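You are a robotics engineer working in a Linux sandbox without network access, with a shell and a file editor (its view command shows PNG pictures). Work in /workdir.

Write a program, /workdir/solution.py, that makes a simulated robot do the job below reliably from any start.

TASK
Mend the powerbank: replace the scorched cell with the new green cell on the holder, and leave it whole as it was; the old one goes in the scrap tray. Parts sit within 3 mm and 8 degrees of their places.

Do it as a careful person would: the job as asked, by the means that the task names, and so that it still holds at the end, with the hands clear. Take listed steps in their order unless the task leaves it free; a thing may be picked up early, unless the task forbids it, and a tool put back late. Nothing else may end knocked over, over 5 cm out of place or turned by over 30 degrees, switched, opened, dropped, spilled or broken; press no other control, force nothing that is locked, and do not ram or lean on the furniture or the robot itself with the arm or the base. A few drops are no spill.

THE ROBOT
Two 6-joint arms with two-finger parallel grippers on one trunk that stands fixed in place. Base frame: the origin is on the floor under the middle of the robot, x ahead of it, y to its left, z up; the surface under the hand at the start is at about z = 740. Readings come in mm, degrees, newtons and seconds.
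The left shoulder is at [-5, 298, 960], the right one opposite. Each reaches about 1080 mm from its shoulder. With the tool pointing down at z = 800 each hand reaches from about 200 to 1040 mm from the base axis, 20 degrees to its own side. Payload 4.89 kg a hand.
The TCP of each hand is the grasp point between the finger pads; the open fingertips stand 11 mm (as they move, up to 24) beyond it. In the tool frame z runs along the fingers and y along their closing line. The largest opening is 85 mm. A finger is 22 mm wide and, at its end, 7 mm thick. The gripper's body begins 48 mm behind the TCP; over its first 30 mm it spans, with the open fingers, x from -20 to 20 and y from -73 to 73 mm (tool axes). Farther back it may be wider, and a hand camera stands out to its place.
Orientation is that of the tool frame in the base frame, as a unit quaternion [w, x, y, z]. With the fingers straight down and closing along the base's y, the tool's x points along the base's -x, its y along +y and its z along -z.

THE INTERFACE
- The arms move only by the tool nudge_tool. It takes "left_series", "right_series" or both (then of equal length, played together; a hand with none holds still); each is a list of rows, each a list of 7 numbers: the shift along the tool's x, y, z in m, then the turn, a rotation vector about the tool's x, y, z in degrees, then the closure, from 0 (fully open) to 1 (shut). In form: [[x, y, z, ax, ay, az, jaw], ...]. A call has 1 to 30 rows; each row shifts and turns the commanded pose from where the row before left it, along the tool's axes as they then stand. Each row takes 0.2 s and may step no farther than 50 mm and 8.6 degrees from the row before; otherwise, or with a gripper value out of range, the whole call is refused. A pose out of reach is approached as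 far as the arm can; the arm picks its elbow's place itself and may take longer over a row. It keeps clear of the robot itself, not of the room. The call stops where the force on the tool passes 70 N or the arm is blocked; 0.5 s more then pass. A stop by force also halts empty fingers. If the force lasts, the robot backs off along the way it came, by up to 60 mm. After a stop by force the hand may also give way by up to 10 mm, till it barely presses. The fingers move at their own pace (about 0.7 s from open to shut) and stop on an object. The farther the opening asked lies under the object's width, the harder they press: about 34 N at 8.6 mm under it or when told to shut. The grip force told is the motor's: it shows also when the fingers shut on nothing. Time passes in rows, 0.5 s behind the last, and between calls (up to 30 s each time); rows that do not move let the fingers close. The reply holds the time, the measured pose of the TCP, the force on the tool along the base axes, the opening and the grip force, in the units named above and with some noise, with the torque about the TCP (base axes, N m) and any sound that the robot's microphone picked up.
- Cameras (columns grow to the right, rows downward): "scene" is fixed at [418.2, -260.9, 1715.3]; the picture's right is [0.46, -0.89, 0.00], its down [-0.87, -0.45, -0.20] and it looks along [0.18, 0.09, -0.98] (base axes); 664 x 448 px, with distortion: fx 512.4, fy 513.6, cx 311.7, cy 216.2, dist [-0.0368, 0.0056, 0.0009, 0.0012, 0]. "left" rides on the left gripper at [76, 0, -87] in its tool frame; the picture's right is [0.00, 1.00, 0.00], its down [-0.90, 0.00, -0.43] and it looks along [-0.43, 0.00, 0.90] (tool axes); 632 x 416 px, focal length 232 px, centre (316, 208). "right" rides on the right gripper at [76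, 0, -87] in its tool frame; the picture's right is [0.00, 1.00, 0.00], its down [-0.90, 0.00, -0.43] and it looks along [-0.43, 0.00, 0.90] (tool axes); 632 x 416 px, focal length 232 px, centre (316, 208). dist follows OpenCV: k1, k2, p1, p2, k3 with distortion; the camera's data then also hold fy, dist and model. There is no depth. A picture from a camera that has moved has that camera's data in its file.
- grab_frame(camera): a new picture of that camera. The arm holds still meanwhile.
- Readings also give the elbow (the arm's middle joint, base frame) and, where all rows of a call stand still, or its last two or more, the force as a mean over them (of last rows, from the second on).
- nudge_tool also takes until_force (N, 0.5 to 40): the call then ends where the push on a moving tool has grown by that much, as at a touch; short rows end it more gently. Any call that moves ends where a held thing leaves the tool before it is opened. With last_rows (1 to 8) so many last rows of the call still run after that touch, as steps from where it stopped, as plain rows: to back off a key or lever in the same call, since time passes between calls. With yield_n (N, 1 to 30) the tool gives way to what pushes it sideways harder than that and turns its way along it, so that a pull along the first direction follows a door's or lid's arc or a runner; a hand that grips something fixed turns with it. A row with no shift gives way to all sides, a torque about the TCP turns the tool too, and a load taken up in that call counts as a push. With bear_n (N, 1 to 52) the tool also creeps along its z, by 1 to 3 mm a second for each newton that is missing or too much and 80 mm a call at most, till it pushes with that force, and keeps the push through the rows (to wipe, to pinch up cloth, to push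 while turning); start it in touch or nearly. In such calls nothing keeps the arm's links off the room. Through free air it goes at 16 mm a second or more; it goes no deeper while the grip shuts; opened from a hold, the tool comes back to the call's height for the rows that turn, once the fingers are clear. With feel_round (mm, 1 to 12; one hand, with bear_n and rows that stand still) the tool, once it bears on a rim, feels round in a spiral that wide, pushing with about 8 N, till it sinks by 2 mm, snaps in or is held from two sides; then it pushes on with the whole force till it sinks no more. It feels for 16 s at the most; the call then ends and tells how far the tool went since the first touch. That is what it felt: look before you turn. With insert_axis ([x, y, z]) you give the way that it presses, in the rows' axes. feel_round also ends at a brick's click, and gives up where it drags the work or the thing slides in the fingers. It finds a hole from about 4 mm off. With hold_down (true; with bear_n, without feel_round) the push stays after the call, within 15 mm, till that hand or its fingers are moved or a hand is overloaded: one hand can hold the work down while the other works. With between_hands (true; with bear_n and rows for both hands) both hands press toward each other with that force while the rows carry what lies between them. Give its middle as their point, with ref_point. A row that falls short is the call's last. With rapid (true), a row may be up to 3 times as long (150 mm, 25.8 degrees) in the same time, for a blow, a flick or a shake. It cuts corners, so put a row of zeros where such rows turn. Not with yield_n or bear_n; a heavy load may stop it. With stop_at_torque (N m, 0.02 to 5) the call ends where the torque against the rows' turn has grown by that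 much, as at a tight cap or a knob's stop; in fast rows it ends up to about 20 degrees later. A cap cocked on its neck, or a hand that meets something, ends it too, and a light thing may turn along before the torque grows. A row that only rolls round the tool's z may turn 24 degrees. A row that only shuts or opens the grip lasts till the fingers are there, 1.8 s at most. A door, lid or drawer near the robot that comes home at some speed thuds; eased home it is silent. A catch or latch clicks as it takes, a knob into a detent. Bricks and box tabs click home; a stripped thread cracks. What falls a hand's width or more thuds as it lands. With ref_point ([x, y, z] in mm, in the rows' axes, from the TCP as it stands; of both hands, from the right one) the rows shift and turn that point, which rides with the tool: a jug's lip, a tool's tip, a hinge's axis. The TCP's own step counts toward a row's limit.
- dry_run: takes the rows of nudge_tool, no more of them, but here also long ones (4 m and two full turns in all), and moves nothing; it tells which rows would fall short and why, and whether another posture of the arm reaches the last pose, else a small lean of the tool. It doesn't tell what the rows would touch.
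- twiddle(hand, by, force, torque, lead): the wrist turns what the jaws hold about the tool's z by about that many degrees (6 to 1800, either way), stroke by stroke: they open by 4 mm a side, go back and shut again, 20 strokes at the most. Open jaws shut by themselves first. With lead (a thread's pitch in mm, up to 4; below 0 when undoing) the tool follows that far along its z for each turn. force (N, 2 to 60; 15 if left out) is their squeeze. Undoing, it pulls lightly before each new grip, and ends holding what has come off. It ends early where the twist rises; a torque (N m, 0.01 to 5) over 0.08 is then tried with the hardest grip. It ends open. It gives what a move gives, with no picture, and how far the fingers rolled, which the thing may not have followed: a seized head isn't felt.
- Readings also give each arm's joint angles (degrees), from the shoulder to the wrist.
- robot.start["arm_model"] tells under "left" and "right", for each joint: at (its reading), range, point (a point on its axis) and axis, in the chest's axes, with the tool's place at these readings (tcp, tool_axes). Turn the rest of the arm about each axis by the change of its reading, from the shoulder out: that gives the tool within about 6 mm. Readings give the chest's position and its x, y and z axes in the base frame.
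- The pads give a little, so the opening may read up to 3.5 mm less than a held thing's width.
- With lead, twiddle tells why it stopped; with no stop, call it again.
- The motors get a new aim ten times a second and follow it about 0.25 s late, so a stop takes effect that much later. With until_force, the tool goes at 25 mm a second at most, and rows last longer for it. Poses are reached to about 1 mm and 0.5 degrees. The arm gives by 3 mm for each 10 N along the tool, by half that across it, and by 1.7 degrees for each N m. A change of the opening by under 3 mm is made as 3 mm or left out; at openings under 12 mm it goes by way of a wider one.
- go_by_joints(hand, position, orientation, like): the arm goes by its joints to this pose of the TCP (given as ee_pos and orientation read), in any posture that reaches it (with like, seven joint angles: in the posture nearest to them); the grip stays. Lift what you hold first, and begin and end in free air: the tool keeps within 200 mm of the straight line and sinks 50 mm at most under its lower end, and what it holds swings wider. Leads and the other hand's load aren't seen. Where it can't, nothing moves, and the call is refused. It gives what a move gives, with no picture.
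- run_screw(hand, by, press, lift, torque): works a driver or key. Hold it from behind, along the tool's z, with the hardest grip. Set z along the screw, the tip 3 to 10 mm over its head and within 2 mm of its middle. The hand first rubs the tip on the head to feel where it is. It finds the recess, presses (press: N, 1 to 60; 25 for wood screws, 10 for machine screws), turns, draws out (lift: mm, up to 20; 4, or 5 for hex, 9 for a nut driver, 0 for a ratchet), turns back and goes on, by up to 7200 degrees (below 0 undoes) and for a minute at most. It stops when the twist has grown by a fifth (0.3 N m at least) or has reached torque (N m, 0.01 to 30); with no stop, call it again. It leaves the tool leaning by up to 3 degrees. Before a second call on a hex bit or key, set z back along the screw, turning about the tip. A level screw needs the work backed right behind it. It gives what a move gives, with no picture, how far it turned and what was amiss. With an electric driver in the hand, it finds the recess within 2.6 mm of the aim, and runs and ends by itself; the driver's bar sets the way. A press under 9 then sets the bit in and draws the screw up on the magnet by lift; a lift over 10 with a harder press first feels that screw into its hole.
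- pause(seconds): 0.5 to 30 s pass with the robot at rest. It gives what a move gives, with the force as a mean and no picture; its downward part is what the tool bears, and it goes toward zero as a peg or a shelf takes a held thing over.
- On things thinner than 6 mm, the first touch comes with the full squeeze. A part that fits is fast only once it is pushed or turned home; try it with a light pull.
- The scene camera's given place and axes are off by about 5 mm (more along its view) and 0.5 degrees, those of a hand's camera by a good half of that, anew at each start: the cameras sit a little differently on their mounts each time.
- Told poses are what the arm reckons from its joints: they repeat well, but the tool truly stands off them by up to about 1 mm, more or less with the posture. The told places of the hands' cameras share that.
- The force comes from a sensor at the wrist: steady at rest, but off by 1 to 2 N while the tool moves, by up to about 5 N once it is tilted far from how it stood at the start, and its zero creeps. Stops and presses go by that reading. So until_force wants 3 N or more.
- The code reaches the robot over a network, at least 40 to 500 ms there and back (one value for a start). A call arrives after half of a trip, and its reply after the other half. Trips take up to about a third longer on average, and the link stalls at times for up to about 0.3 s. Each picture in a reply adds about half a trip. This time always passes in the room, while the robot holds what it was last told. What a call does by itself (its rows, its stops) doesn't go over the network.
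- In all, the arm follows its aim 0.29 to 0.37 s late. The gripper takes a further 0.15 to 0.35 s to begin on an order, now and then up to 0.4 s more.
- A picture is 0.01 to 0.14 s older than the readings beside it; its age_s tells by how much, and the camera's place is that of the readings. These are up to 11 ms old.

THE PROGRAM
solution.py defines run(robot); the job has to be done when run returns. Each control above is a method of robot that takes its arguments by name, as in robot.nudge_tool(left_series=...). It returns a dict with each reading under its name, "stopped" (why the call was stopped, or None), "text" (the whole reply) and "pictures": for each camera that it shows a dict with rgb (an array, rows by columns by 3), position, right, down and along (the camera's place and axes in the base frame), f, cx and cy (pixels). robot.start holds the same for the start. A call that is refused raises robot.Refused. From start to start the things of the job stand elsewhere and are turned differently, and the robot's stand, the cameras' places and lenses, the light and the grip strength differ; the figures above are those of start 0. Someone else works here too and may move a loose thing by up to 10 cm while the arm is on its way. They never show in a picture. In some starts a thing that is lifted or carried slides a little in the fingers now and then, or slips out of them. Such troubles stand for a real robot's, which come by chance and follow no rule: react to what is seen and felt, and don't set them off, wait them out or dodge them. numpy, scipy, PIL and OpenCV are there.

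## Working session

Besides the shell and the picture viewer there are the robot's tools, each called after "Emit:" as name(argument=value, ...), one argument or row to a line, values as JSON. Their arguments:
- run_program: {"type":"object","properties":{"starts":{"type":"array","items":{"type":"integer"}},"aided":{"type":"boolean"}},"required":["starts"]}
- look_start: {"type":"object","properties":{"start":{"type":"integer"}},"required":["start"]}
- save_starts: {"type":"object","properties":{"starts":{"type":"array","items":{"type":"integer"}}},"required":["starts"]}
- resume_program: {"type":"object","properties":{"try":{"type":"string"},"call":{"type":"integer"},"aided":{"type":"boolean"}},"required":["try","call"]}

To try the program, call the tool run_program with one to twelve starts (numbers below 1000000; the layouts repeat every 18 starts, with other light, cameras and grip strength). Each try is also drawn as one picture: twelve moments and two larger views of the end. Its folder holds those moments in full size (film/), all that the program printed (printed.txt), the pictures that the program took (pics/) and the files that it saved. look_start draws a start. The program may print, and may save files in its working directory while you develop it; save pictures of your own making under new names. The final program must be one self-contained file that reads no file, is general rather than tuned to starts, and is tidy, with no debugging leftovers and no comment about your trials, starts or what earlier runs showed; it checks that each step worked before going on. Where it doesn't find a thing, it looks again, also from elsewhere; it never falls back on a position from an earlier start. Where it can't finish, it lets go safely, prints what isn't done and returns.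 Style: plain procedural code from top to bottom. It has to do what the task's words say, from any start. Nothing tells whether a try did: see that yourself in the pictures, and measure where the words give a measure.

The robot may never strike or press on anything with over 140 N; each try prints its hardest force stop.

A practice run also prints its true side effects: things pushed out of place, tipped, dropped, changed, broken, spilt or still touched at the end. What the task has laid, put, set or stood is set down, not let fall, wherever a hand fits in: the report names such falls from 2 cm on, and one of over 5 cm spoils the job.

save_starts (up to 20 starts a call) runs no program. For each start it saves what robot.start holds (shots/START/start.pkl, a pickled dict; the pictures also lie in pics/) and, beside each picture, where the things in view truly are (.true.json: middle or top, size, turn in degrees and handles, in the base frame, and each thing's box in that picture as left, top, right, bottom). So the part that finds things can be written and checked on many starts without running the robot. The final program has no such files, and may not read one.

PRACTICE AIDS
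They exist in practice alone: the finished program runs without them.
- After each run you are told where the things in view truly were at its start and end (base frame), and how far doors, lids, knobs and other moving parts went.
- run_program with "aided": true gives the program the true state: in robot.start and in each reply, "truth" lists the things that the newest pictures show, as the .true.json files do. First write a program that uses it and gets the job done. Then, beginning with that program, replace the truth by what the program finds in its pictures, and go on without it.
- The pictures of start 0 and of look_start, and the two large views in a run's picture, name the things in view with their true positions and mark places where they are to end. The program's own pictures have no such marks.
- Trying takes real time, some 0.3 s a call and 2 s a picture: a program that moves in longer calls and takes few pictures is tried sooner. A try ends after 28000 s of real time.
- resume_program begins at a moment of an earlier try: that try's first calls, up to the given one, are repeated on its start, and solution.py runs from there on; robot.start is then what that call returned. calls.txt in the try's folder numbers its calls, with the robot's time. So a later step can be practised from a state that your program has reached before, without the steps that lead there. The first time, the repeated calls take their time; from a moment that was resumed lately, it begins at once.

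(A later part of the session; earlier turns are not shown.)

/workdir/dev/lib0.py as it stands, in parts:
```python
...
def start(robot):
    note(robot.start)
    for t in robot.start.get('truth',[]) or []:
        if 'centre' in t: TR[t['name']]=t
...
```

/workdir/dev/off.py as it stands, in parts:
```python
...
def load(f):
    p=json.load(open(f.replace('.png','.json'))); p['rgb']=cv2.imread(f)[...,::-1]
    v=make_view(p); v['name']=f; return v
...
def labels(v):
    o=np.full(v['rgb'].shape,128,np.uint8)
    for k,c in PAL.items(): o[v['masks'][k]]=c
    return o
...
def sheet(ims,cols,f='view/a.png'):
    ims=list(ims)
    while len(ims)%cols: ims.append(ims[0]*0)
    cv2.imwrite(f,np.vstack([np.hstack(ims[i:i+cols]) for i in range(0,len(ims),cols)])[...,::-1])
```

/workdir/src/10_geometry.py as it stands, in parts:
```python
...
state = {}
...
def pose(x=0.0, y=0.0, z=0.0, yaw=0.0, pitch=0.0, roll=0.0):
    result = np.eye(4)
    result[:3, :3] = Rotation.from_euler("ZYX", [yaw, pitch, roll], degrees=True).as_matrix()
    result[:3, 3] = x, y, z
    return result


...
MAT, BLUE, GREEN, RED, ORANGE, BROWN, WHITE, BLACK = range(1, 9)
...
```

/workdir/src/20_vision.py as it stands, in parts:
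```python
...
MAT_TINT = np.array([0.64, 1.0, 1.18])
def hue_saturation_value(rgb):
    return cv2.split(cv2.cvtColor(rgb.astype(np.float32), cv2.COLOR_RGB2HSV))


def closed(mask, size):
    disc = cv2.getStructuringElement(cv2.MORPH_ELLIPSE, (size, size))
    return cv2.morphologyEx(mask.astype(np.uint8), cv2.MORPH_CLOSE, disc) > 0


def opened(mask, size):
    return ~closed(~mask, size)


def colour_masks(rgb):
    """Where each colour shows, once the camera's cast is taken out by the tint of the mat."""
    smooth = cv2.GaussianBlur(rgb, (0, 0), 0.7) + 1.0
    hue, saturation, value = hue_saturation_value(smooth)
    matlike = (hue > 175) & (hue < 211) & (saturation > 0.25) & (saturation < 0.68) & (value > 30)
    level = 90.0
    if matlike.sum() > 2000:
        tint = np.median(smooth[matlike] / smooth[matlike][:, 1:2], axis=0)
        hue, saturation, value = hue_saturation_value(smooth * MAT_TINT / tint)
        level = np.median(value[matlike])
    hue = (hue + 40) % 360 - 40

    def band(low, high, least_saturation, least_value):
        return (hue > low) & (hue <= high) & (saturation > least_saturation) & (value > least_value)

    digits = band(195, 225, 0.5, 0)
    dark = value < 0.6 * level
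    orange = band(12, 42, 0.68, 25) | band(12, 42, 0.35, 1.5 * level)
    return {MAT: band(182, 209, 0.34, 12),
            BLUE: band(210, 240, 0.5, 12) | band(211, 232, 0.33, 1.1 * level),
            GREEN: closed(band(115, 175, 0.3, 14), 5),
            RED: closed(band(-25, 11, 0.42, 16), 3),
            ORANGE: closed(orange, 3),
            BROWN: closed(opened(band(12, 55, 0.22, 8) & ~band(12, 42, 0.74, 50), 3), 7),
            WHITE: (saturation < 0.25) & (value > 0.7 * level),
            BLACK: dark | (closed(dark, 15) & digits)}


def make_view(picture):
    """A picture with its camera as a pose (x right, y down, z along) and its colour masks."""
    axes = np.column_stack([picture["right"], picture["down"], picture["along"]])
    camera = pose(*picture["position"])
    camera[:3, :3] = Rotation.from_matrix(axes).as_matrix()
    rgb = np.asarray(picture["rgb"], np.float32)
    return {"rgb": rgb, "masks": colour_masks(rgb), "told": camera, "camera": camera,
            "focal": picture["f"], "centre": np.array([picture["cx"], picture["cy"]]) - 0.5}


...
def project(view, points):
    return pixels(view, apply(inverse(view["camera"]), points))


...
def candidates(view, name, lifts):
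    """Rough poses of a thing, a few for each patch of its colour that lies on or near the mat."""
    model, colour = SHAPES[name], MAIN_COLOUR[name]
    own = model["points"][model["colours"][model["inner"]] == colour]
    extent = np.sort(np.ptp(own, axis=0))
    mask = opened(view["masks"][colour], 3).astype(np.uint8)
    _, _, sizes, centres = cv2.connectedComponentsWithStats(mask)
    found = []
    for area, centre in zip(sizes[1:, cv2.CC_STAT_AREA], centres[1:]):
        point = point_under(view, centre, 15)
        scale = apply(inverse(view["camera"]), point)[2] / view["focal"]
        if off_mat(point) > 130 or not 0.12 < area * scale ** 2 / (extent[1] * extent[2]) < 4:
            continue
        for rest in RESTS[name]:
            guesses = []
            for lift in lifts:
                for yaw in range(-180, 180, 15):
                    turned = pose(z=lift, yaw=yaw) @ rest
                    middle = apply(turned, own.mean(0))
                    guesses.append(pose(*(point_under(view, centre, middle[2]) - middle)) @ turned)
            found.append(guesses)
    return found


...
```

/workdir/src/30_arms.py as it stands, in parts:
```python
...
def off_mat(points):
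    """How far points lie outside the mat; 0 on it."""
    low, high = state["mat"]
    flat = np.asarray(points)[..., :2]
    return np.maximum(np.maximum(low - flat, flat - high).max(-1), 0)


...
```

```bash
cd /workdir && cat src/50_steps.py; cat dev/post.py dev/off.py t3.py
```

```text
# ---------------------------------------------------------------- picking up and setting down

CARRY = 40.0

# For each thing: its width in the grip, the opening to come with, and the TCP's place in its frame.
GRIPS = {"bank": (60, 76, pose(5, 0, 21.5)), "open bank": (60, 76, pose(-47, 0, 26)),
         "lid": (60, 74, pose(z=11)), "clamp": (52, 64, pose(z=17)),
         **{name: (18, 27, pose(z=21.3)) for name in CELLS}}


def lowest(name, place):
    return apply(place, SHAPES[name]["corners"])[:, 2].min() - TABLE


def usual_grip(name, place):
    return place @ GRIPS[name][2] @ DOWN


def clamp_grips(place):
    """Grips on the clamp's bar however it lies, those nearest to the usual one first."""
    bar = place @ pose(z=9)
    for pitch in (0, 20, -20, 45, -45, 65, -65, 90, -90, 135, -135, 160, -160):
        for yaw, width in ((0, 52), (180, 52), (90, 16), (270, 16)):
            grip = bar @ pose(yaw=yaw, pitch=pitch) @ pose(z=8) @ DOWN
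            tips = apply(grip, [(x, y, fingertip(width)) for x in (-11, 11) for y in (-width / 2 - 7, width / 2 + 7)])
            grip = pose(z=max(lowest("clamp", place) + TABLE + 2 - tips[:, 2].min(), 0)) @ grip
            x, _, z = apply(inverse(grip), bar[:3, 3])
            if lean_of(grip @ DOWN) < 52 and abs(grip[2, 1]) < 0.35 and abs(x) < 9 and z < fingertip(width) - 0.5:
                yield grip, width, width + 12


def choose_grip(name, place):
    """The best grip that the right arm can take: the tool's pose, the width held and the opening."""
    width, opening, _ = GRIPS[name]
    if name == "clamp":
        grips = list(clamp_grips(place))
    else:
        grips = [(usual_grip(name, place) @ pose(yaw=yaw), width, opening) for yaw in (0, 180)]
    grips = [grip for grip in grips if usable("right", grip[0], grip[2])]
    if name == "clamp" and lean_of(place) > 10:
        room = free_room(name, place)
        grips.sort(key=lambda grip: margin(room, np.vstack([hand_balls(grip[0], grip[2]),
                                                            thing_balls(name, place)]))[0] < 0)
    if not grips:
        raise Trouble(f"there is no way to grip the {name}")
    return grips[0]


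def grasp(name, place, width):
    """Shut the right hand on a thing and check that it is held."""
    set_opening("right", 0)
    if not width - 4 < opening_of("right") < width + 2.5:
        raise Trouble(f"the fingers did not close on the {name}")
    held = inverse(tool("right")) @ place
    held[1, 3] = 0
    state["load"] = {"name": name, "width": width, "pose": held, "from": place}


def lift(clearance=CARRY):
    """Draw the load straight up, gently at first, till it clears what lies on the table."""
    name = state["load"]["name"]
    needed = clearance - lowest(name, tool("right") @ state["load"]["pose"])
    goal = pose(z=max(needed, 0)) @ tool("right")
    if needed > 12 and move("right", pose(z=10) @ tool("right"), step=1.5, until_force=35):
        raise Trouble(f"the {name} does not come free")
    move("right", goal, step=8)


def pick_up(name, place, clearance=CARRY):
    """Grip a thing that lies loose, and lift it."""
    grip, width, opening = choose_grip(name, place)
    before = grip @ pose(z=-24)
    rise("right", 75)
    state["jaw"]["right"] = 0.0
    travel(at_height(before, max(height_of(before), 75)))
    still_there(name, place)
    set_opening("right", opening)
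    settle(before)
    if move("right", grip, step=4, until_force=5) and distance(tool("right"), grip) > 2:
        raise Trouble(f"the fingers met something on the way to the {name}")
    grasp(name, place, width)
    lift(clearance)


def carry_over(place, clearance=CARRY):
    """Carry the load to just above a pose."""
    name = state["load"]["name"]
    travel(pose(z=clearance - lowest(name, place)) @ place @ inverse(state["load"]["pose"]))


def release(opening):
    state["load"] = None
    set_opening("right", opening)
    move("right", tool("right") @ pose(z=-24), step=6)


def set_down(place):
    """Lower the load, which hangs over a pose, till it touches there, and let go of it."""
    load = state["load"]
    goal = place @ inverse(load["pose"])
    if height_of(tool("right")) > height_of(goal) + 8:
        if move("right", pose(z=5) @ goal, step=5, until_force=4):
            raise Trouble(f"something is in the way under the {load['name']}")
    if not move("right", pose(z=-6) @ goal, step=1, until_force=3):
        raise Trouble(f"the {load['name']} did not touch down")
    release(load["width"] + 12)


def choose_spot(name):
    """A free place on the mat for the load, from which it can be taken up again in the usual grip."""
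    load = state["load"]
    room = free_room(name, load["from"])
    points = mat_points(45)
    away = np.linalg.norm(points - state["bank"][:2, 3], axis=1)
    rests = [RESTS[name][0]] + [pose(z=8, pitch=pitch) for pitch in (90, -90) if name == "clamp"]
    left = state["bank"] @ HOLD
    for rest in rests:
        options = []
        for turn in range(-180, 180, 30):
            place = pose(0, 0, TABLE, yaw_of(state["bank"]) + turn) @ rest
            grips = [(place @ inverse(load["pose"]), load["width"] + 12)]
            if rest is rests[0]:
                grips.append((usual_grip(name, place), GRIPS[name][1]))
            if lean_of(grips[0][0] @ DOWN) > 52:
                continue
            gaps = margin(room, np.vstack([thing_balls(name, place)] + [hand_balls(*grip) for grip in grips]), points)
            merits = np.minimum(gaps, 28) - 0.04 * away - 0.04 * abs(turn)
            options += [(merit, point, place, grips) for merit, point in zip(merits[gaps > 3], points[gaps > 3])]
        for _, point, place, grips in sorted(options, key=lambda option: -option[0]):
            there = pose(*point)
            if all(usable("right", there @ grip, opening) and hands_apart(there @ grip, 85, left)
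                   for grip, opening in grips):
                return there @ place
    raise Trouble(f"there is no free place for the {name}")


def set_aside():
    spot = choose_spot(state["load"]["name"])
    carry_over(spot)
    in_hand()
    set_down(spot)


# ---------------------------------------------------------------- holding the bank

HOLD = pose(-57, 0, 23) @ DOWN @ pose(pitch=55)
WATCH = pose(17, 0, 85) @ DOWN


def bank_name():
    return "bank" if state["lid on"] else "open bank"


def park_left():
    rise("left", 110)
    move("left", pose(470, 230, TABLE + 250, -100) @ DOWN @ pose(pitch=55), step=40)


def let_go_of_bank():
    """Open the left hand and take it out of the way."""
    state["holding"] = False
    if height_of(tool("left")) < 200:
        set_opening("left", 78)
        move("left", tool("left") @ pose(z=-35), step=10)
        park_left()


def holdable(bank):
    """Whether both arms can work on the bank where it lies."""
    return (-150 < yaw_of(bank) < -30 and wrist("left", bank @ HOLD)[1] > 0
            and all(usable("left", bank @ HOLD @ pose(z=back), 78) for back in (0, -35))
            and all(usable("right", bank @ pose(25, y, z) @ DOWN, 74) for y in (-15, 15) for z in (30, 90)))


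def bank_balls(bank):
    """Balls that fill the bank and the hands that work on it."""
    return np.vstack([thing_balls("bank", bank), hand_balls(bank @ HOLD, 78),
                      hand_balls(bank @ pose(11, 0, 22) @ DOWN, 76)])


def shift_bank(bank, goal):
    """Move the bank with the right hand, lifting it no higher than its way calls for."""
    name = bank_name()
    room = free_room("bank", bank)
    width, opening, _ = GRIPS[name]
    grips = [usual_grip(name, np.eye(4)) @ pose(yaw=yaw) for yaw in (0, 180)]
    grips = [grip for grip in grips if all(usable("right", end @ grip, opening) for end in (bank, goal))]
    if not grips:
        raise Trouble("the bank cannot be reached")
    way = min((path("right", bank @ grip, goal @ grip, 10) for grip in grips), key=len)
    held = inverse(way[0]) @ bank
    swept = np.vstack([np.vstack([thing_balls("bank", stop @ held), hand_balls(stop, width)]) for stop in way])
    clearance = 5 if margin(room, swept)[0] > 2 else CARRY
    travel(at_height(way[0], 80))
    still_there(name, bank)
    set_opening("right", opening)
    if move("right", way[0], step=5, until_force=5) and distance(tool("right"), way[0]) > 2:
        raise Trouble("the fingers met something on the way to the bank")
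    grasp(name, bank, width)
    lift(clearance)
    move("right", pose(z=clearance) @ way[-1], step=15)
    set_down(goal)


def make_room(bank):
    """Where the hands cannot work on the bank as it lies, move it as little as that takes."""
    room = free_room("bank", bank)
    if holdable(bank) and margin(room, bank_balls(bank))[0] > 0:
        return bank
    points = np.vstack([bank[:2, 3], mat_points(40)])
    away = np.linalg.norm(points - bank[:2, 3], axis=1)
    options = []
    for yaw in [yaw_of(bank)] + list(range(-140, -35, 5)):
        gaps = margin(room, bank_balls(pose(0, 0, TABLE, yaw)), points)
        costs = away + abs(wrap(yaw - yaw_of(bank))) - 2 * np.minimum(gaps, 15)
        options += [(cost, *point, yaw) for cost, point in zip(costs[gaps > 4], points[gaps > 4])]
    for _, x, y, yaw in sorted(options):
        goal = pose(x, y, TABLE, yaw)
        if all(holdable(pose(5) @ goal @ pose(yaw=turn)) for turn in (-3, 3)):
            state.setdefault("home", bank)
            shift_bank(bank, goal)
            return at_height(locate(bank_name()), 0)
    raise Trouble("there is no room to work on the bank")


def hold_bank():
    """Grip the display block with the left hand, then measure the bank and the left camera's seat."""
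    if state["holding"]:
        return
    name = bank_name()
    let_go_of_bank()
    state["places"][name] = state["bank"]
    bank = at_height(locate(name), 0)
    survey()
    bank = state["bank"] = make_room(bank)
    if not holdable(bank):
        raise Trouble("the bank does not lie where it was put")
    travel(bank @ WATCH)
    grip = bank @ HOLD
    state["jaw"]["left"] = 1 - 78 / 85
    move("left", at_height(grip @ pose(z=-35), 110), step=40)
    move("left", grip @ pose(z=-35), step=20)
    still_there(name, bank)
    if move("left", grip, step=5, until_force=6) and distance(tool("left"), grip) > 3:
        raise Trouble("the left hand met something on the way to the bank")
    set_opening("left", 0)
    if abs(opening_of("left") - 59) > 3.5:
        raise Trouble("the left hand did not close on the bank")
    views = [look("right")]
    move("right", bank @ pose(5, 0, 55) @ DOWN)
    views.append(look("right"))
    bank = refine(views, name, bank, FLAT)
    left = look("left")
    seen = inverse(left["told"]) @ bank
    mount = pose(*adjust([left], SHAPES[name], lambda v: [inverse(pose(*v)) @ seen], MOUNT, (20, 12, 6, 4, 3, 2)))
    left["camera"] = left["told"] @ mount
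    if min(likeness(view, name, bank) for view in views + [left]) < SURE[name]:
        raise Trouble("the bank does not lie in the left hand as it should")
    state["mount"]["left"] = mount
    state["bank"], state["holding"] = bank, True


# ---------------------------------------------------------------- the steps of the job

def seat_of(name):
    heights = {"lid": 18.0, "clamp": 15.0}
    side = {"old cell": 1, "new cell": 1, "good cell": -1}.get(name, 0) * state["side"]
    return state["bank"] @ pose(17, 14 * side, heights.get(name, 11.5))


def bank_views():
    """Pictures of the held bank from both hands."""
    hold_bank()
    rise("right", 75)
    state["jaw"]["right"] = 0.0
    travel(state["bank"] @ WATCH)
    return [look("right"), look("left")]


def sits(views, name):
    """Whether the pictures show a part in its seat."""
    seat = seat_of(name)
    place = refine(views, name, seat, [3, 3, 3, 4, 4, 4], reaches=(6, 4, 3, 2))
    x, y, z = (inverse(seat) @ place)[:3, 3]
    good = (max(abs(x), abs(y)) < 2.5 and abs(z) < (2 if name in CELLS else 1)
            and np.linalg.norm(turn_between(seat, place)) < 4
            and np.mean([likeness(view, name, place) for view in views]) > SURE[name] - 0.1)
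    if good:
        state["places"][name] = seat
    return good


def over_bank(name, place):
    x, y, _ = apply(inverse(state["bank"]) @ place, SHAPES[name]["points"]).T
    return ((np.abs(x) < 70) & (np.abs(y) < 46)).any()


def pull_out(name):
    """Grip a part in its seat and draw it out."""
    width, opening, _ = GRIPS[name]
    seat = seat_of(name)
    grip = usual_grip(name, seat)
    if name in CELLS:
        opening, grip = 21, usual_grip(name, seat @ pose(y=state["side"]))
    set_opening("right", opening)
    settle(grip @ pose(z=-22))
    if move("right", grip, step=2.5, until_force=4) and distance(tool("right"), grip) > 1.8:
        raise Trouble(f"the fingers met something on the way to the {name}")
    grasp(name, seat, width)
    lift()


def take_off(name):
    """Take the lid or the clamp off the bank and stand it on the mat."""
    hold_bank()
    survey()
    if sits(bank_views(), name):
        state["lid on"] = False
        pull_out(name)
    else:
        place = locate(name)
        if not over_bank(name, place):
            return
        pick_up(name, place)
    set_aside()


def find_scorched_side():
    views = bank_views()
    scores = {}
    for side in (-1, 1):
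        state["side"] = side
        scores[side] = sum(likeness(view, name, seat_of(name)) for view in views for name in ("old cell", "good cell"))
    state["side"] = max(scores, key=scores.get)
    if abs(scores[1] - scores[-1]) < 0.6:
        raise Trouble("it is not clear which cell is the scorched one")
    for name in ("old cell", "good cell"):
        state["places"][name] = seat_of(name)


def in_tray(tray, place):
    x, y, z = (inverse(tray) @ place)[:3, 3]
    return max(abs(x), abs(y)) < 50 and z < 19


def scrap_old_cell():
    """Lay the scorched cell in the middle of the scrap tray."""
    name = "old cell"
    tray = locate("tray")
    if distance(state["places"][name], seat_of(name)) < 45 and sits(bank_views(), name):
        pull_out(name)
    else:
        place = locate(name)
        if in_tray(tray, place):
            return
        pick_up(name, place)
    for _ in range(3):
        spots = [at_height(tray, 12) @ pose(yaw=yaw) for yaw in (0, 90, 180, 270)]
        spots = [spot for spot in spots if usable("right", spot @ inverse(state["load"]["pose"]), 30)]
        if not spots:
            raise Trouble("the tray cannot be reached")
        spot = max(spots, key=lambda spot: (hands_apart(spot @ inverse(state["load"]["pose"]), 30),
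                                            spot[:3, 0] @ state["places"][name][:3, 0]))
        carry_over(spot)
        seen, score = search([look("right")], "tray")
        if score < 0.3:
            raise Trouble("the tray is no longer where it was")
        if distance(seen, tray) < 12:
            break
        tray = remember("tray", seen)
    set_down(spot)
    if not in_tray(locate("tray"), locate(name)):
        raise Trouble("the scorched cell is not in the tray")


def fetch(name):
    """Take up a part in the grip that suits its seat, setting it down to grip anew where need be."""
    for _ in range(5):
        place = locate(name)
        suits = np.linalg.norm(turn_between(choose_grip(name, place)[0], usual_grip(name, place))) < 5
        if not suits:
            survey()
        pick_up(name, place)
        if suits:
            return
        set_aside()
    raise Trouble(f"the {name} cannot be gripped the right way round")


def press_home():
    """Push the load down firmly and ease off again; tell whether it snapped in."""
    snapped = False
    rest = state["reply"]["right_ft_force"][2]
    for _ in range(4):
        missing = (21 if snapped else 30) - (state["reply"]["right_ft_force"][2] - rest)
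        if missing < 3:
            break
        nudge("right", [(0, 0, min(missing, 21) * 0.33 / 8000, 0, 0, 0)] * 8 + [np.zeros(6)] * 2)
        snapped |= any(sound in state["reply"]["text"] for sound in ("snap", "click"))
    pushed = state["reply"]["right_ft_force"][2] - rest
    nudge("right", [(0, 0, -pushed * 0.3 / 4000, 0, 0, 0)] * 4)
    return snapped


def put_in(name):
    """Bring a part to its seat, and press it home if it is a push fit."""
    hold_bank()
    fetch(name)
    if not state["holding"]:
        set_aside()
        hold_bank()
        fetch(name)
    seat = seat_of(name)
    aim = seat @ pose(y=0.04 * (inverse(state["bank"]) @ seat)[1, 3])
    carry_over(aim)
    hover, lead_in = {"lid": (27, 4.0), "clamp": (12, 5.5)}.get(name, (22, 2.0))
    for x, y in ((0, 0), (0.8, 0), (-0.8, 0), (0, 0.8), (0, -0.8)):
        for _ in range(2):
            goal = aim @ pose(x, y) @ inverse(in_hand(("right", "left")))
            if lean_of(goal @ DOWN) > 12:
                raise Trouble(f"the {name} has turned in the fingers")
            settle(pose(z=hover) @ goal)
        move("right", pose(z=-3) @ goal, step=1.5, until_force=4)
        if height_of(tool("right")) - height_of(goal) < lead_in:
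            break
        move("right", pose(z=hover) @ goal, step=6)
    else:
        raise Trouble(f"the {name} does not go into its seat")
    snapped = name in CELLS or press_home()
    release(21 if name in CELLS else GRIPS[name][1])
    if not sits(bank_views(), name) or not snapped:
        raise Trouble(f"the {name} is not home in its seat")
    state["lid on"] = name == "lid"


def check_good_cell():
    if not sits(bank_views(), "good cell"):
        put_in("good cell")


def put_bank_back():
    """Let go of the bank and, if it was moved to make room, return it to where it lay."""
    let_go_of_bank()
    state["places"]["bank"] = state["bank"]
    bank = state["bank"] = at_height(locate("bank"), 0)
    if "home" in state:
        survey()
        if margin(free_room("bank", bank), thing_balls("bank", state["home"]))[0] > 0:
            shift_bank(bank, state["home"])
            state["bank"] = at_height(locate("bank"), 0)
            if distance(state["bank"], state["home"]) > 10:
                raise Trouble("the bank is not back in its place")


def empty_hand():
    """Set down whatever the right hand holds, and raise it."""
    load = state["load"]
    if load and load["name"] in SEATED:
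        lift()
        set_aside()
    elif load:
        move("right", pose(z=-CARRY - 5) @ tool("right"), step=2, until_force=4)
        release(load["width"] + 12)
    elif height_of(tool("right")) < 60 and state["jaw"]["right"] == 1 and opening_of("right") > 2:
        release(opening_of("right") + 4)
    rise("right", 80, step=10)


def let_go_safely():
    """Leave nothing in the hands, and both hands clear of the table."""
    try:
        empty_hand()
    except Trouble:
        if state["load"]:
            move("right", at_height(tool("right"), 20), step=2, until_force=4)
            release(state["load"]["width"] + 8)
    let_go_of_bank()
    rise("right", 150)


def persist(step, *arguments):
    """Do a step; when it goes wrong, free the right hand and begin the step again."""
    for tries_left in range(6, -1, -1):
        try:
            if tries_left < 6:
                empty_hand()
            step(*arguments)
            return
        except Trouble as trouble:
            if not tries_left:
                raise
            print(f"Trying again: {trouble}.")


def run(robot):
    chest = np.array(robot.start["chest position"])
    hands = ("left", "right")
    state.clear()
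    state.update({"robot": robot, "reply": robot.start, "load": None, "holding": False, "lid on": True,
                  "side": 0, "places": {}, "jaw": dict.fromkeys(hands, 0.0),
                  "mount": dict.fromkeys(hands, np.eye(4)),
                  "shoulder": {hand: chest + robot.start["arm_model"][hand]["point"][0] for hand in hands}})
    steps = [("find the mat", find_mat),
             ("find the powerbank", calibrate),
             ("take off the lid", take_off, "lid"),
             ("take out the clamp", take_off, "clamp"),
             ("find the scorched cell", find_scorched_side),
             ("lay the scorched cell in the scrap tray", scrap_old_cell),
             ("put in the new cell", put_in, "new cell"),
             ("check the other cell", check_good_cell),
             ("press the clamp home", put_in, "clamp"),
             ("press the lid home", put_in, "lid"),
             ("leave the powerbank where it lay", put_bank_back)]
    try:
        while steps:
            persist(*steps[0][1:])
            steps.pop(0)
        print("The powerbank is mended.")
    except Trouble as trouble:
        print(f"Stopped: {trouble}. Not done: {'; '.join(step[0] for step in steps)}.")
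    try:
        let_go_safely()
    except Trouble as trouble:
        print(f"The hands could not be taken clear: {trouble}.")


# ======== DEV LOGGING ========
import builtins as _b, time as _time, pickle as _pk, traceback as _tb, os as _os
_N={'calls':0,'truth':[],'depth':0}
def _log(*a):
    with open('log.txt','a') as f: _b.print(' '*_N['depth']+' '.join(str(x) for x in a),file=f)
def print(*a):
    _log('PRINT',*a); _b.print('[%d]'%_N['calls'],*a)
def _six(T): return '('+' '.join('%.1f'%v for v in np.r_[T[:3,3],Rotation.from_matrix(T[:3,:3]).as_euler('ZYX',degrees=True)])+')'
def _f(x):
    if isinstance(x,np.ndarray): return _six(x) if x.shape==(4,4) else str(np.round(x,1).tolist()) if x.size<12 else 'arr'
    if isinstance(x,dict): return 'v%s'%x.get('n','')
    if isinstance(x,(list,tuple)): return '['+','.join(_f(v) for v in x)+']'
    if isinstance(x,float): return '%.2f'%x
    return getattr(x,'__name__',str(x))
class _Robot:
    def __init__(s,r): s.r=r; s.start=r.start; s.Refused=r.Refused
    def __getattr__(s,n):
        def g(**k):
            r=getattr(s.r,n)(**k); _N['calls']+=1
            if n=='grab_frame':
                _N['truth']=[t for t in r.get('truth') or [] if 'centre' in t and ('cell' in t['name'] or t['name'] in('powerbank','powerbank lid','scrap tray'))]
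                _log('#%d pic'%_N['calls'],k['camera'],*['%s%s %d %d;'%(t['name'].replace('powerbank','pb').replace(' ','')[:7],[int(v) for v in t['centre']],t['yaw'],t['tilt']) for t in _N['truth']])
            else:
                h='left' if 'left_series' in k else 'right'
                w,x,y,z=r[h+'_orientation']; T=pose(*r[h+'_ee_pos']); T[:3,:3]=Rotation.from_quat([x,y,z,w]).as_matrix()
                _log('#%d'%_N['calls'],r['t'],h[0],_six(T@DOWN),'F',r[h+'_ft_force'],'w',r[h+'_gripper_width'],r[h+'_gripper_force'],*[l.replace('the force on the tool changed by as much as was asked; the commanded pose now lies on the row\'s line, as far along as the tool got','TOUCH')[:260] for l in r['text'].split('\n') if not l.startswith(('left_','right_','chest','t:')) and 'joints allow' not in l])
            return r
        return g
_os_dump=[]
def _wrap(n,enter):
    f=globals()[n]
    def g(*a,**k):
        if enter: _log('>',n,*[_f(x) for x in a])
        _N['depth']+=1; t=_time.process_time()
        try: r=f(*a,**k)
        finally: _N['depth']-=1
        if n=='look': r['n']=_N['calls']
        elif r is not None or not enter: _log('=',n,*([] if enter else [_f(x) for x in a if not isinstance(x,np.ndarray)]),'->',_f(r),'%.1fs'%(_time.process_time()-t) if _time.process_time()-t>1 else '')
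        if n in('calibrate','hold_bank','find_mat'): _log('  state',*[k+_f(state[k]) for k in('mat','bank') if k in state],*[h+_f(m) for h,m in state['mount'].items()])
        return r
    g.__name__=n; globals()[n]=g
for _n in 'persist find_mat calibrate locate hold_bank make_room shift_bank pick_up pull_out set_aside set_down fetch press_home let_go_of_bank empty_hand in_hand sits still_there'.split(): _wrap(_n,True)
for _n in 'look search choose_spot choose_grip'.split(): _wrap(_n,False)
_refine=refine
def refine(views,name,guess,*a,**k):
    import sys
    r=_refine(views,name,guess,*a,**k)
    if sys._getframe(1).f_code.co_name not in('search','<listcomp>'): _log('~ refine',name,_f(views),'d',_six(inverse(guess)@r),'like',*['%.2f'%likeness(v,name,r) for v in views])
    return r
_run=run
def run(robot):
    try: _run(_Robot(robot))
    except Exception: _log(_tb.format_exc()); raise
    finally: _pk.dump({k:v for k,v in state.items() if k not in('robot','reply','survey')},open('state.pkl','wb'))
import json,glob,os,sys,time
for f in sorted(glob.glob('/workdir/src/*.py')): exec(compile(open(f).read(),f,'exec'))
np.set_printoptions(precision=2,suppress=True,linewidth=200)
def load(f):
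    p=json.load(open(f.replace('.png','.json'))); p['rgb']=cv2.imread(f)[...,::-1]
    v=make_view(p); v['name']=f; return v
def six(T): return np.r_[T[:3,3],Rotation.from_matrix(T[:3,:3]).as_euler('ZYX',degrees=True)]
PAL={MAT:(0,90,90),BLACK:(40,0,40),WHITE:(255,255,255),BLUE:(0,0,255),GREEN:(0,255,0),BROWN:(140,100,40),ORANGE:(255,160,0),RED:(255,0,0)}
def labels(v):
    o=np.full(v['rgb'].shape,128,np.uint8)
    for k,c in PAL.items(): o[v['masks'][k]]=c
    return o
def overlay(v,items,size=600,lab=False,half=None):
    O=[outline(v,SHAPES[n],inverse(v['camera'])@T) for n,T in items]
    allp=np.vstack([o[1] for o in O]+[project(v,items[0][1][:3,3])[None]]); c=(allp.min(0)+allp.max(0))/2; h=half or (allp.max(0)-allp.min(0)).max()/2+15
    s=size/2/h; M=np.array([[s,0,size/2-s*c[0]],[0,s,size/2-s*c[1]]])
    im=labels(v) if lab else (255*(v['rgb']/255)**0.75).astype(np.uint8)
    im=cv2.warpAffine(im,M,(size,size),flags=cv2.INTER_NEAREST if lab else cv2.INTER_CUBIC)
    for p in allp[:-1]: cv2.circle(im,tuple(int(x) for x in np.round((M@np.r_[p,1])*8)),10,(255,255,0),-1,cv2.LINE_AA,3)
    return im
def sheet(ims,cols,f='view/a.png'):
    ims=list(ims)
    while len(ims)%cols: ims.append(ims[0]*0)
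    cv2.imwrite(f,np.vstack([np.hstack(ims[i:i+cols]) for i in range(0,len(ims),cols)])[...,::-1])
exec(open('dev/off.py').read())
import pickle
for s in range(0,36):
    st=pickle.load(open(f'shots/{s}/start.pkl','rb'))
    state['shoulder']={h:np.array([0,0,960])+st['arm_model'][h]['point'][0] for h in('left','right')}
    V=[make_view(st['pictures'][h]) for h in('left','right')]
    state['mat']=mat_in(V)
    th={t['name']:t for c in ['scene','left','right'] for t in json.load(open(f'shots/{s}/pics/000_{c}.true.json'))['things'] if 'centre' in t}
    o=[]
    for n,tn in [('bank','powerbank'),('new cell','green cell'),('tray','scrap tray')]:
        t=time.time();P,sc=search(V[1:],n)
        if P is not None and tn in th: o.append('%s %.2f d%.0f a%.0f %.1fs'%(n,sc,np.linalg.norm(P[:2,3]-th[tn]['centre'][:2]),wrap(yaw_of(P)-th[tn]['yaw']),time.time()-t))
    B=pose(*th['powerbank']['centre'][:2],740,th['powerbank']['yaw'])
    print(s,state['mat'].ravel().round(),holdable(B),round(wrist('left',B@HOLD)[1]),*o,sep=' | ')
```

```bash
cd /workdir && cat > t4.py <<'EOF'
exec(open('dev/off.py').read())
import pickle
ims=[]
for s in range(0,18):
    st=pickle.load(open(f'shots/{s}/start.pkl','rb'))
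    v=make_view(st['pictures']['right'])
    th={t['name']:t for c in ['scene','left','right'] for t in json.load(open(f'shots/{s}/pics/000_{c}.true.json'))['things'] if 'centre' in t}
    B=pose(*th['powerbank']['centre'][:2],740,th['powerbank']['yaw'])
    c=project(v,B[:3,3]+[0,0,20]); h=65; size=260; sc=size/2/h; M=np.array([[sc,0,size/2-sc*c[0]],[0,sc,size/2-sc*c[1]]])
    a=cv2.warpAffine(v['rgb'].astype(np.uint8),M,(size,size),flags=cv2.INTER_CUBIC); b=cv2.warpAffine(labels(v),M,(size,size),flags=cv2.INTER_NEAREST)
    cv2.putText(a,str(s),(5,20),0,0.7,(255,255,0),2)
    ims+=[a,b]
sheet(ims,6)
EOF
python3 t4.py
```

```text
(no output)
```

View /workdir/view/a.png

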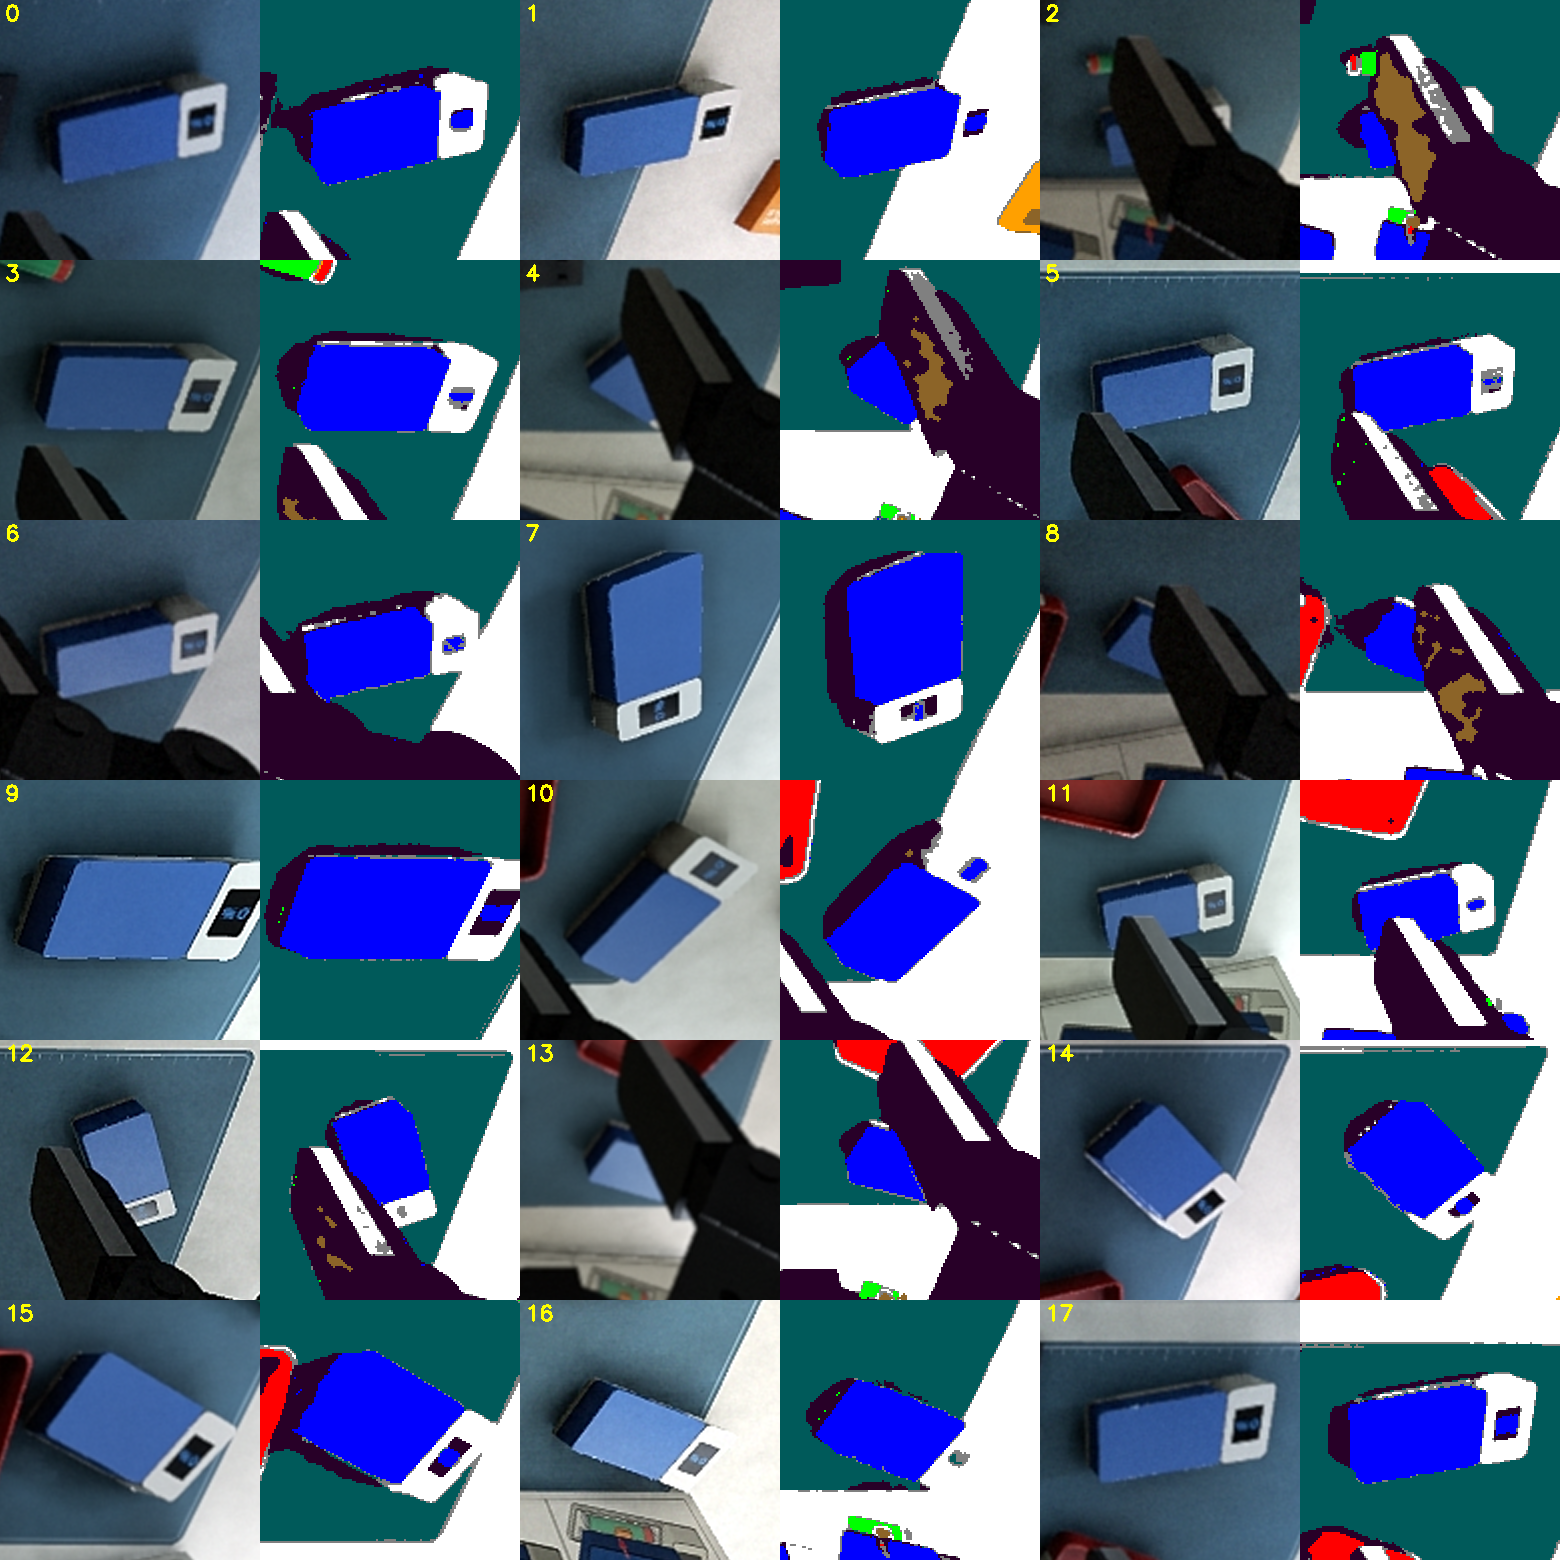

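```bash
cd /workdir && python3 - <<'EOF'
import re
p='src/20_vision.py'; s=open(p).read()
a=s.index('def colour_masks'); b=s.index('def make_view')
s=s[:a]+'''def colour_masks(rgb):
    """Where each colour shows, once the camera's cast is taken out by the tint of the mat."""
    smooth = cv2.GaussianBlur(rgb, (0, 0), 0.7) + 1.0
    hue, saturation, value = hue_saturation_value(smooth)
    matlike = (hue > 175) & (hue < 211) & (saturation > 0.25) & (saturation < 0.68) & (value > 30)
    level = 90.0
    if matlike.sum() > 2000:
        tint = np.median(smooth[matlike] / smooth[matlike][:, 1:2], axis=0)
        hue, saturation, value = hue_saturation_value(smooth * MAT_TINT / tint)
        level = np.median(value[matlike])
    hue = (hue + 40) % 360 - 40

    def band(low, high, least_saturation, least_value):
        return (hue > low) & (hue <= high) & (saturation > least_saturation) & (value > least_value)

    mat = band(182, 209, 0.34, 12)
    blue = band(210, 240, 0.5, 12) | band(211, 232, 0.33, 1.1 * level)
    orange = band(12, 42, 0.68, 25) | band(12, 42, 0.35, 1.5 * level)
    whiteness = value * (1 - saturation)
    around = cv2.morphologyEx(whiteness, cv2.MORPH_CLOSE, np.ones((55, 55), np.uint8))
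    framed = (whiteness < 0.72 * around) & (around > 0.9 * level)
    return {MAT: mat, BLUE: blue, ORANGE: closed(orange, 3),
            GREEN: closed(band(115, 175, 0.3, 14), 5),
            RED: closed(band(-25, 11, 0.42, 16), 3),
            BROWN: closed(opened(band(12, 55, 0.22, 8) & ~band(12, 42, 0.74, 50), 3), 7),
            WHITE: (saturation < 0.25) & (value > 0.8 * level) & ~framed,
            BLACK: closed(opened(framed & ~mat & ~blue, 2), 15) & framed}


'''+s[b:]
s=s.replace('''        if off_mat(point) > 130 or not 0.12 < area * scale ** 2 / (extent[1] * extent[2]) < 4:
            continue''','''        on_leaflet = point[0] > state["mat"][1][0] + 35
        if on_leaflet or off_mat(point) > 130 or not 0.12 < area * scale ** 2 / (extent[1] * extent[2]) < 4:
            continue''')
open(p,'w').write(s)
EOF
python3 t4.py; python3 t3.py | cut -d'|' -f1,5-
```

```text
0 | bank 0.73 d3 a0 0.1s | new cell 0.85 d4 a0 0.0s | tray 0.87 d5 a-180 0.1s
1 | bank 0.72 d0 a0 0.1s | new cell 0.84 d1 a1 0.0s
2 | bank 0.42 d78 a-128 0.1s | new cell 0.34 d18 a105 0.0s | tray 0.85 d7 a-1 0.0s
3 | bank 0.73 d1 a0 0.1s | new cell 0.77 d1 a0 0.0s | tray 0.88 d2 a0 0.0s
4 | bank 0.52 d39 a-28 0.0s | new cell 0.68 d3 a-1 0.0s
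5 | bank 0.71 d3 a0 0.1s | new cell 0.85 d5 a-0 0.0s
6 | bank 0.74 d2 a-1 0.1s | new cell 0.73 d2 a0 0.0s | tray 0.65 d6 a179 0.0s
7 | bank 0.72 d2 a0 0.1s | new cell 0.70 d3 a0 0.0s | tray 0.90 d3 a179 0.0s
8 | bank 0.53 d35 a-71 0.1s | new cell 0.71 d2 a1 0.0s | tray 0.85 d4 a-0 0.0s
9 | bank 0.72 d7 a1 0.1s | new cell 0.74 d8 a-1 0.0s | tray 0.91 d4 a-0 0.0s
10 | bank 0.94 d4 a1 0.1s | new cell 0.91 d1 a0 0.0s | tray 0.91 d2 a-180 0.1s
11 | bank 0.70 d6 a1 0.1s | new cell 0.78 d7 a1 0.0s | tray 0.92 d6 a3 0.0s
12 | bank 0.57 d4 a-1 0.1s | new cell 0.77 d3 a1 0.0s | tray 0.91 d4 a178 0.0s
13 | bank 0.61 d33 a-43 0.1s | new cell 0.77 d2 a-0 0.0s | tray 0.64 d7 a177 0.1s
14 | bank 0.68 d4 a0 0.1s | new cell 0.90 d6 a0 0.0s | tray 0.83 d7 a-179 0.0s
15 | bank 0.67 d1 a0 0.1s | new cell 0.82 d2 a-0 0.0s | tray 0.94 d1 a-1 0.1s
16 | bank 0.70 d8 a-1 0.1s | new cell 0.74 d4 a-1 0.1s | tray 0.88 d6 a-1 0.1s
17 | bank 0.74 d6 a0 0.1s | new cell 0.82 d4 a1 0.0s | tray 0.48 d7 a-3 0.1s
18 | bank 0.72 d4 a0 0.1s | new cell 0.80 d4 a1 0.0s | tray 0.89 d3 a3 0.0s
19 | bank 0.73 d2 a-0 0.1s | new cell 0.83 d1 a-0 0.0s | tray 0.87 d4 a1 0.0s
20 | bank 0.53 d35 a-90 0.1s | new cell 0.75 d1 a-0 0.0s | tray 0.89 d3 a-0 0.0s
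21 | bank 0.69 d5 a-0 0.1s | new cell 0.64 d11 a180 0.0s | tray 0.88 d3 a1 0.0s
22 | bank 0.61 d4 a0 0.1s | new cell 0.50 d6 a1 0.0s | tray 0.79 d5 a-1 0.0s
23 | bank 0.79 d2 a1 0.1s | new cell 0.85 d2 a-0 0.0s | tray 0.19 d50 a90 0.0s
24 | bank 0.29 d54 a-52 0.1s | new cell 0.88 d2 a0 0.0s | tray 0.90 d5 a0 0.0s
25 | bank 0.70 d1 a-0 0.1s | new cell 0.68 d10 a-180 0.0s | tray 0.89 d4 a-0 0.0s
26 | bank 0.51 d60 a-38 0.1s | new cell 0.70 d6 a0 0.0s
27 | bank 0.73 d2 a1 0.1s | tray 0.83 d4 a180 0.0s
28 | bank 0.88 d5 a0 0.1s | new cell 0.86 d6 a-0 0.0s | tray 0.89 d4 a-180 0.0s
29 | bank 0.41 d77 a-132 0.1s | new cell 0.72 d6 a0 0.0s | tray 0.74 d4 a0 0.0s
30 | bank 0.70 d1 a-0 0.1s | new cell 0.82 d1 a1 0.0s | tray 0.91 d2 a-180 0.0s
31 | bank 0.70 d2 a-0 0.1s | new cell 0.75 d1 a-0 0.0s | tray 0.86 d5 a180 0.1s
32 | bank 0.71 d3 a0 0.1s | new cell 0.90 d2 a0 0.0s | tray 0.58 d5 a-89 0.0s
33 | bank 0.69 d4 a1 0.1s | new cell 0.61 d3 a-0 0.0s | tray 0.89 d5 a-1 0.1s
34 | bank 0.68 d5 a-1 0.1s | new cell 0.78 d4 a-0 0.1s | tray 0.89 d4 a180 0.1s
35 | bank 0.79 d4 a0 0.1s | new cell 0.79 d2 a-1 0.0s
```

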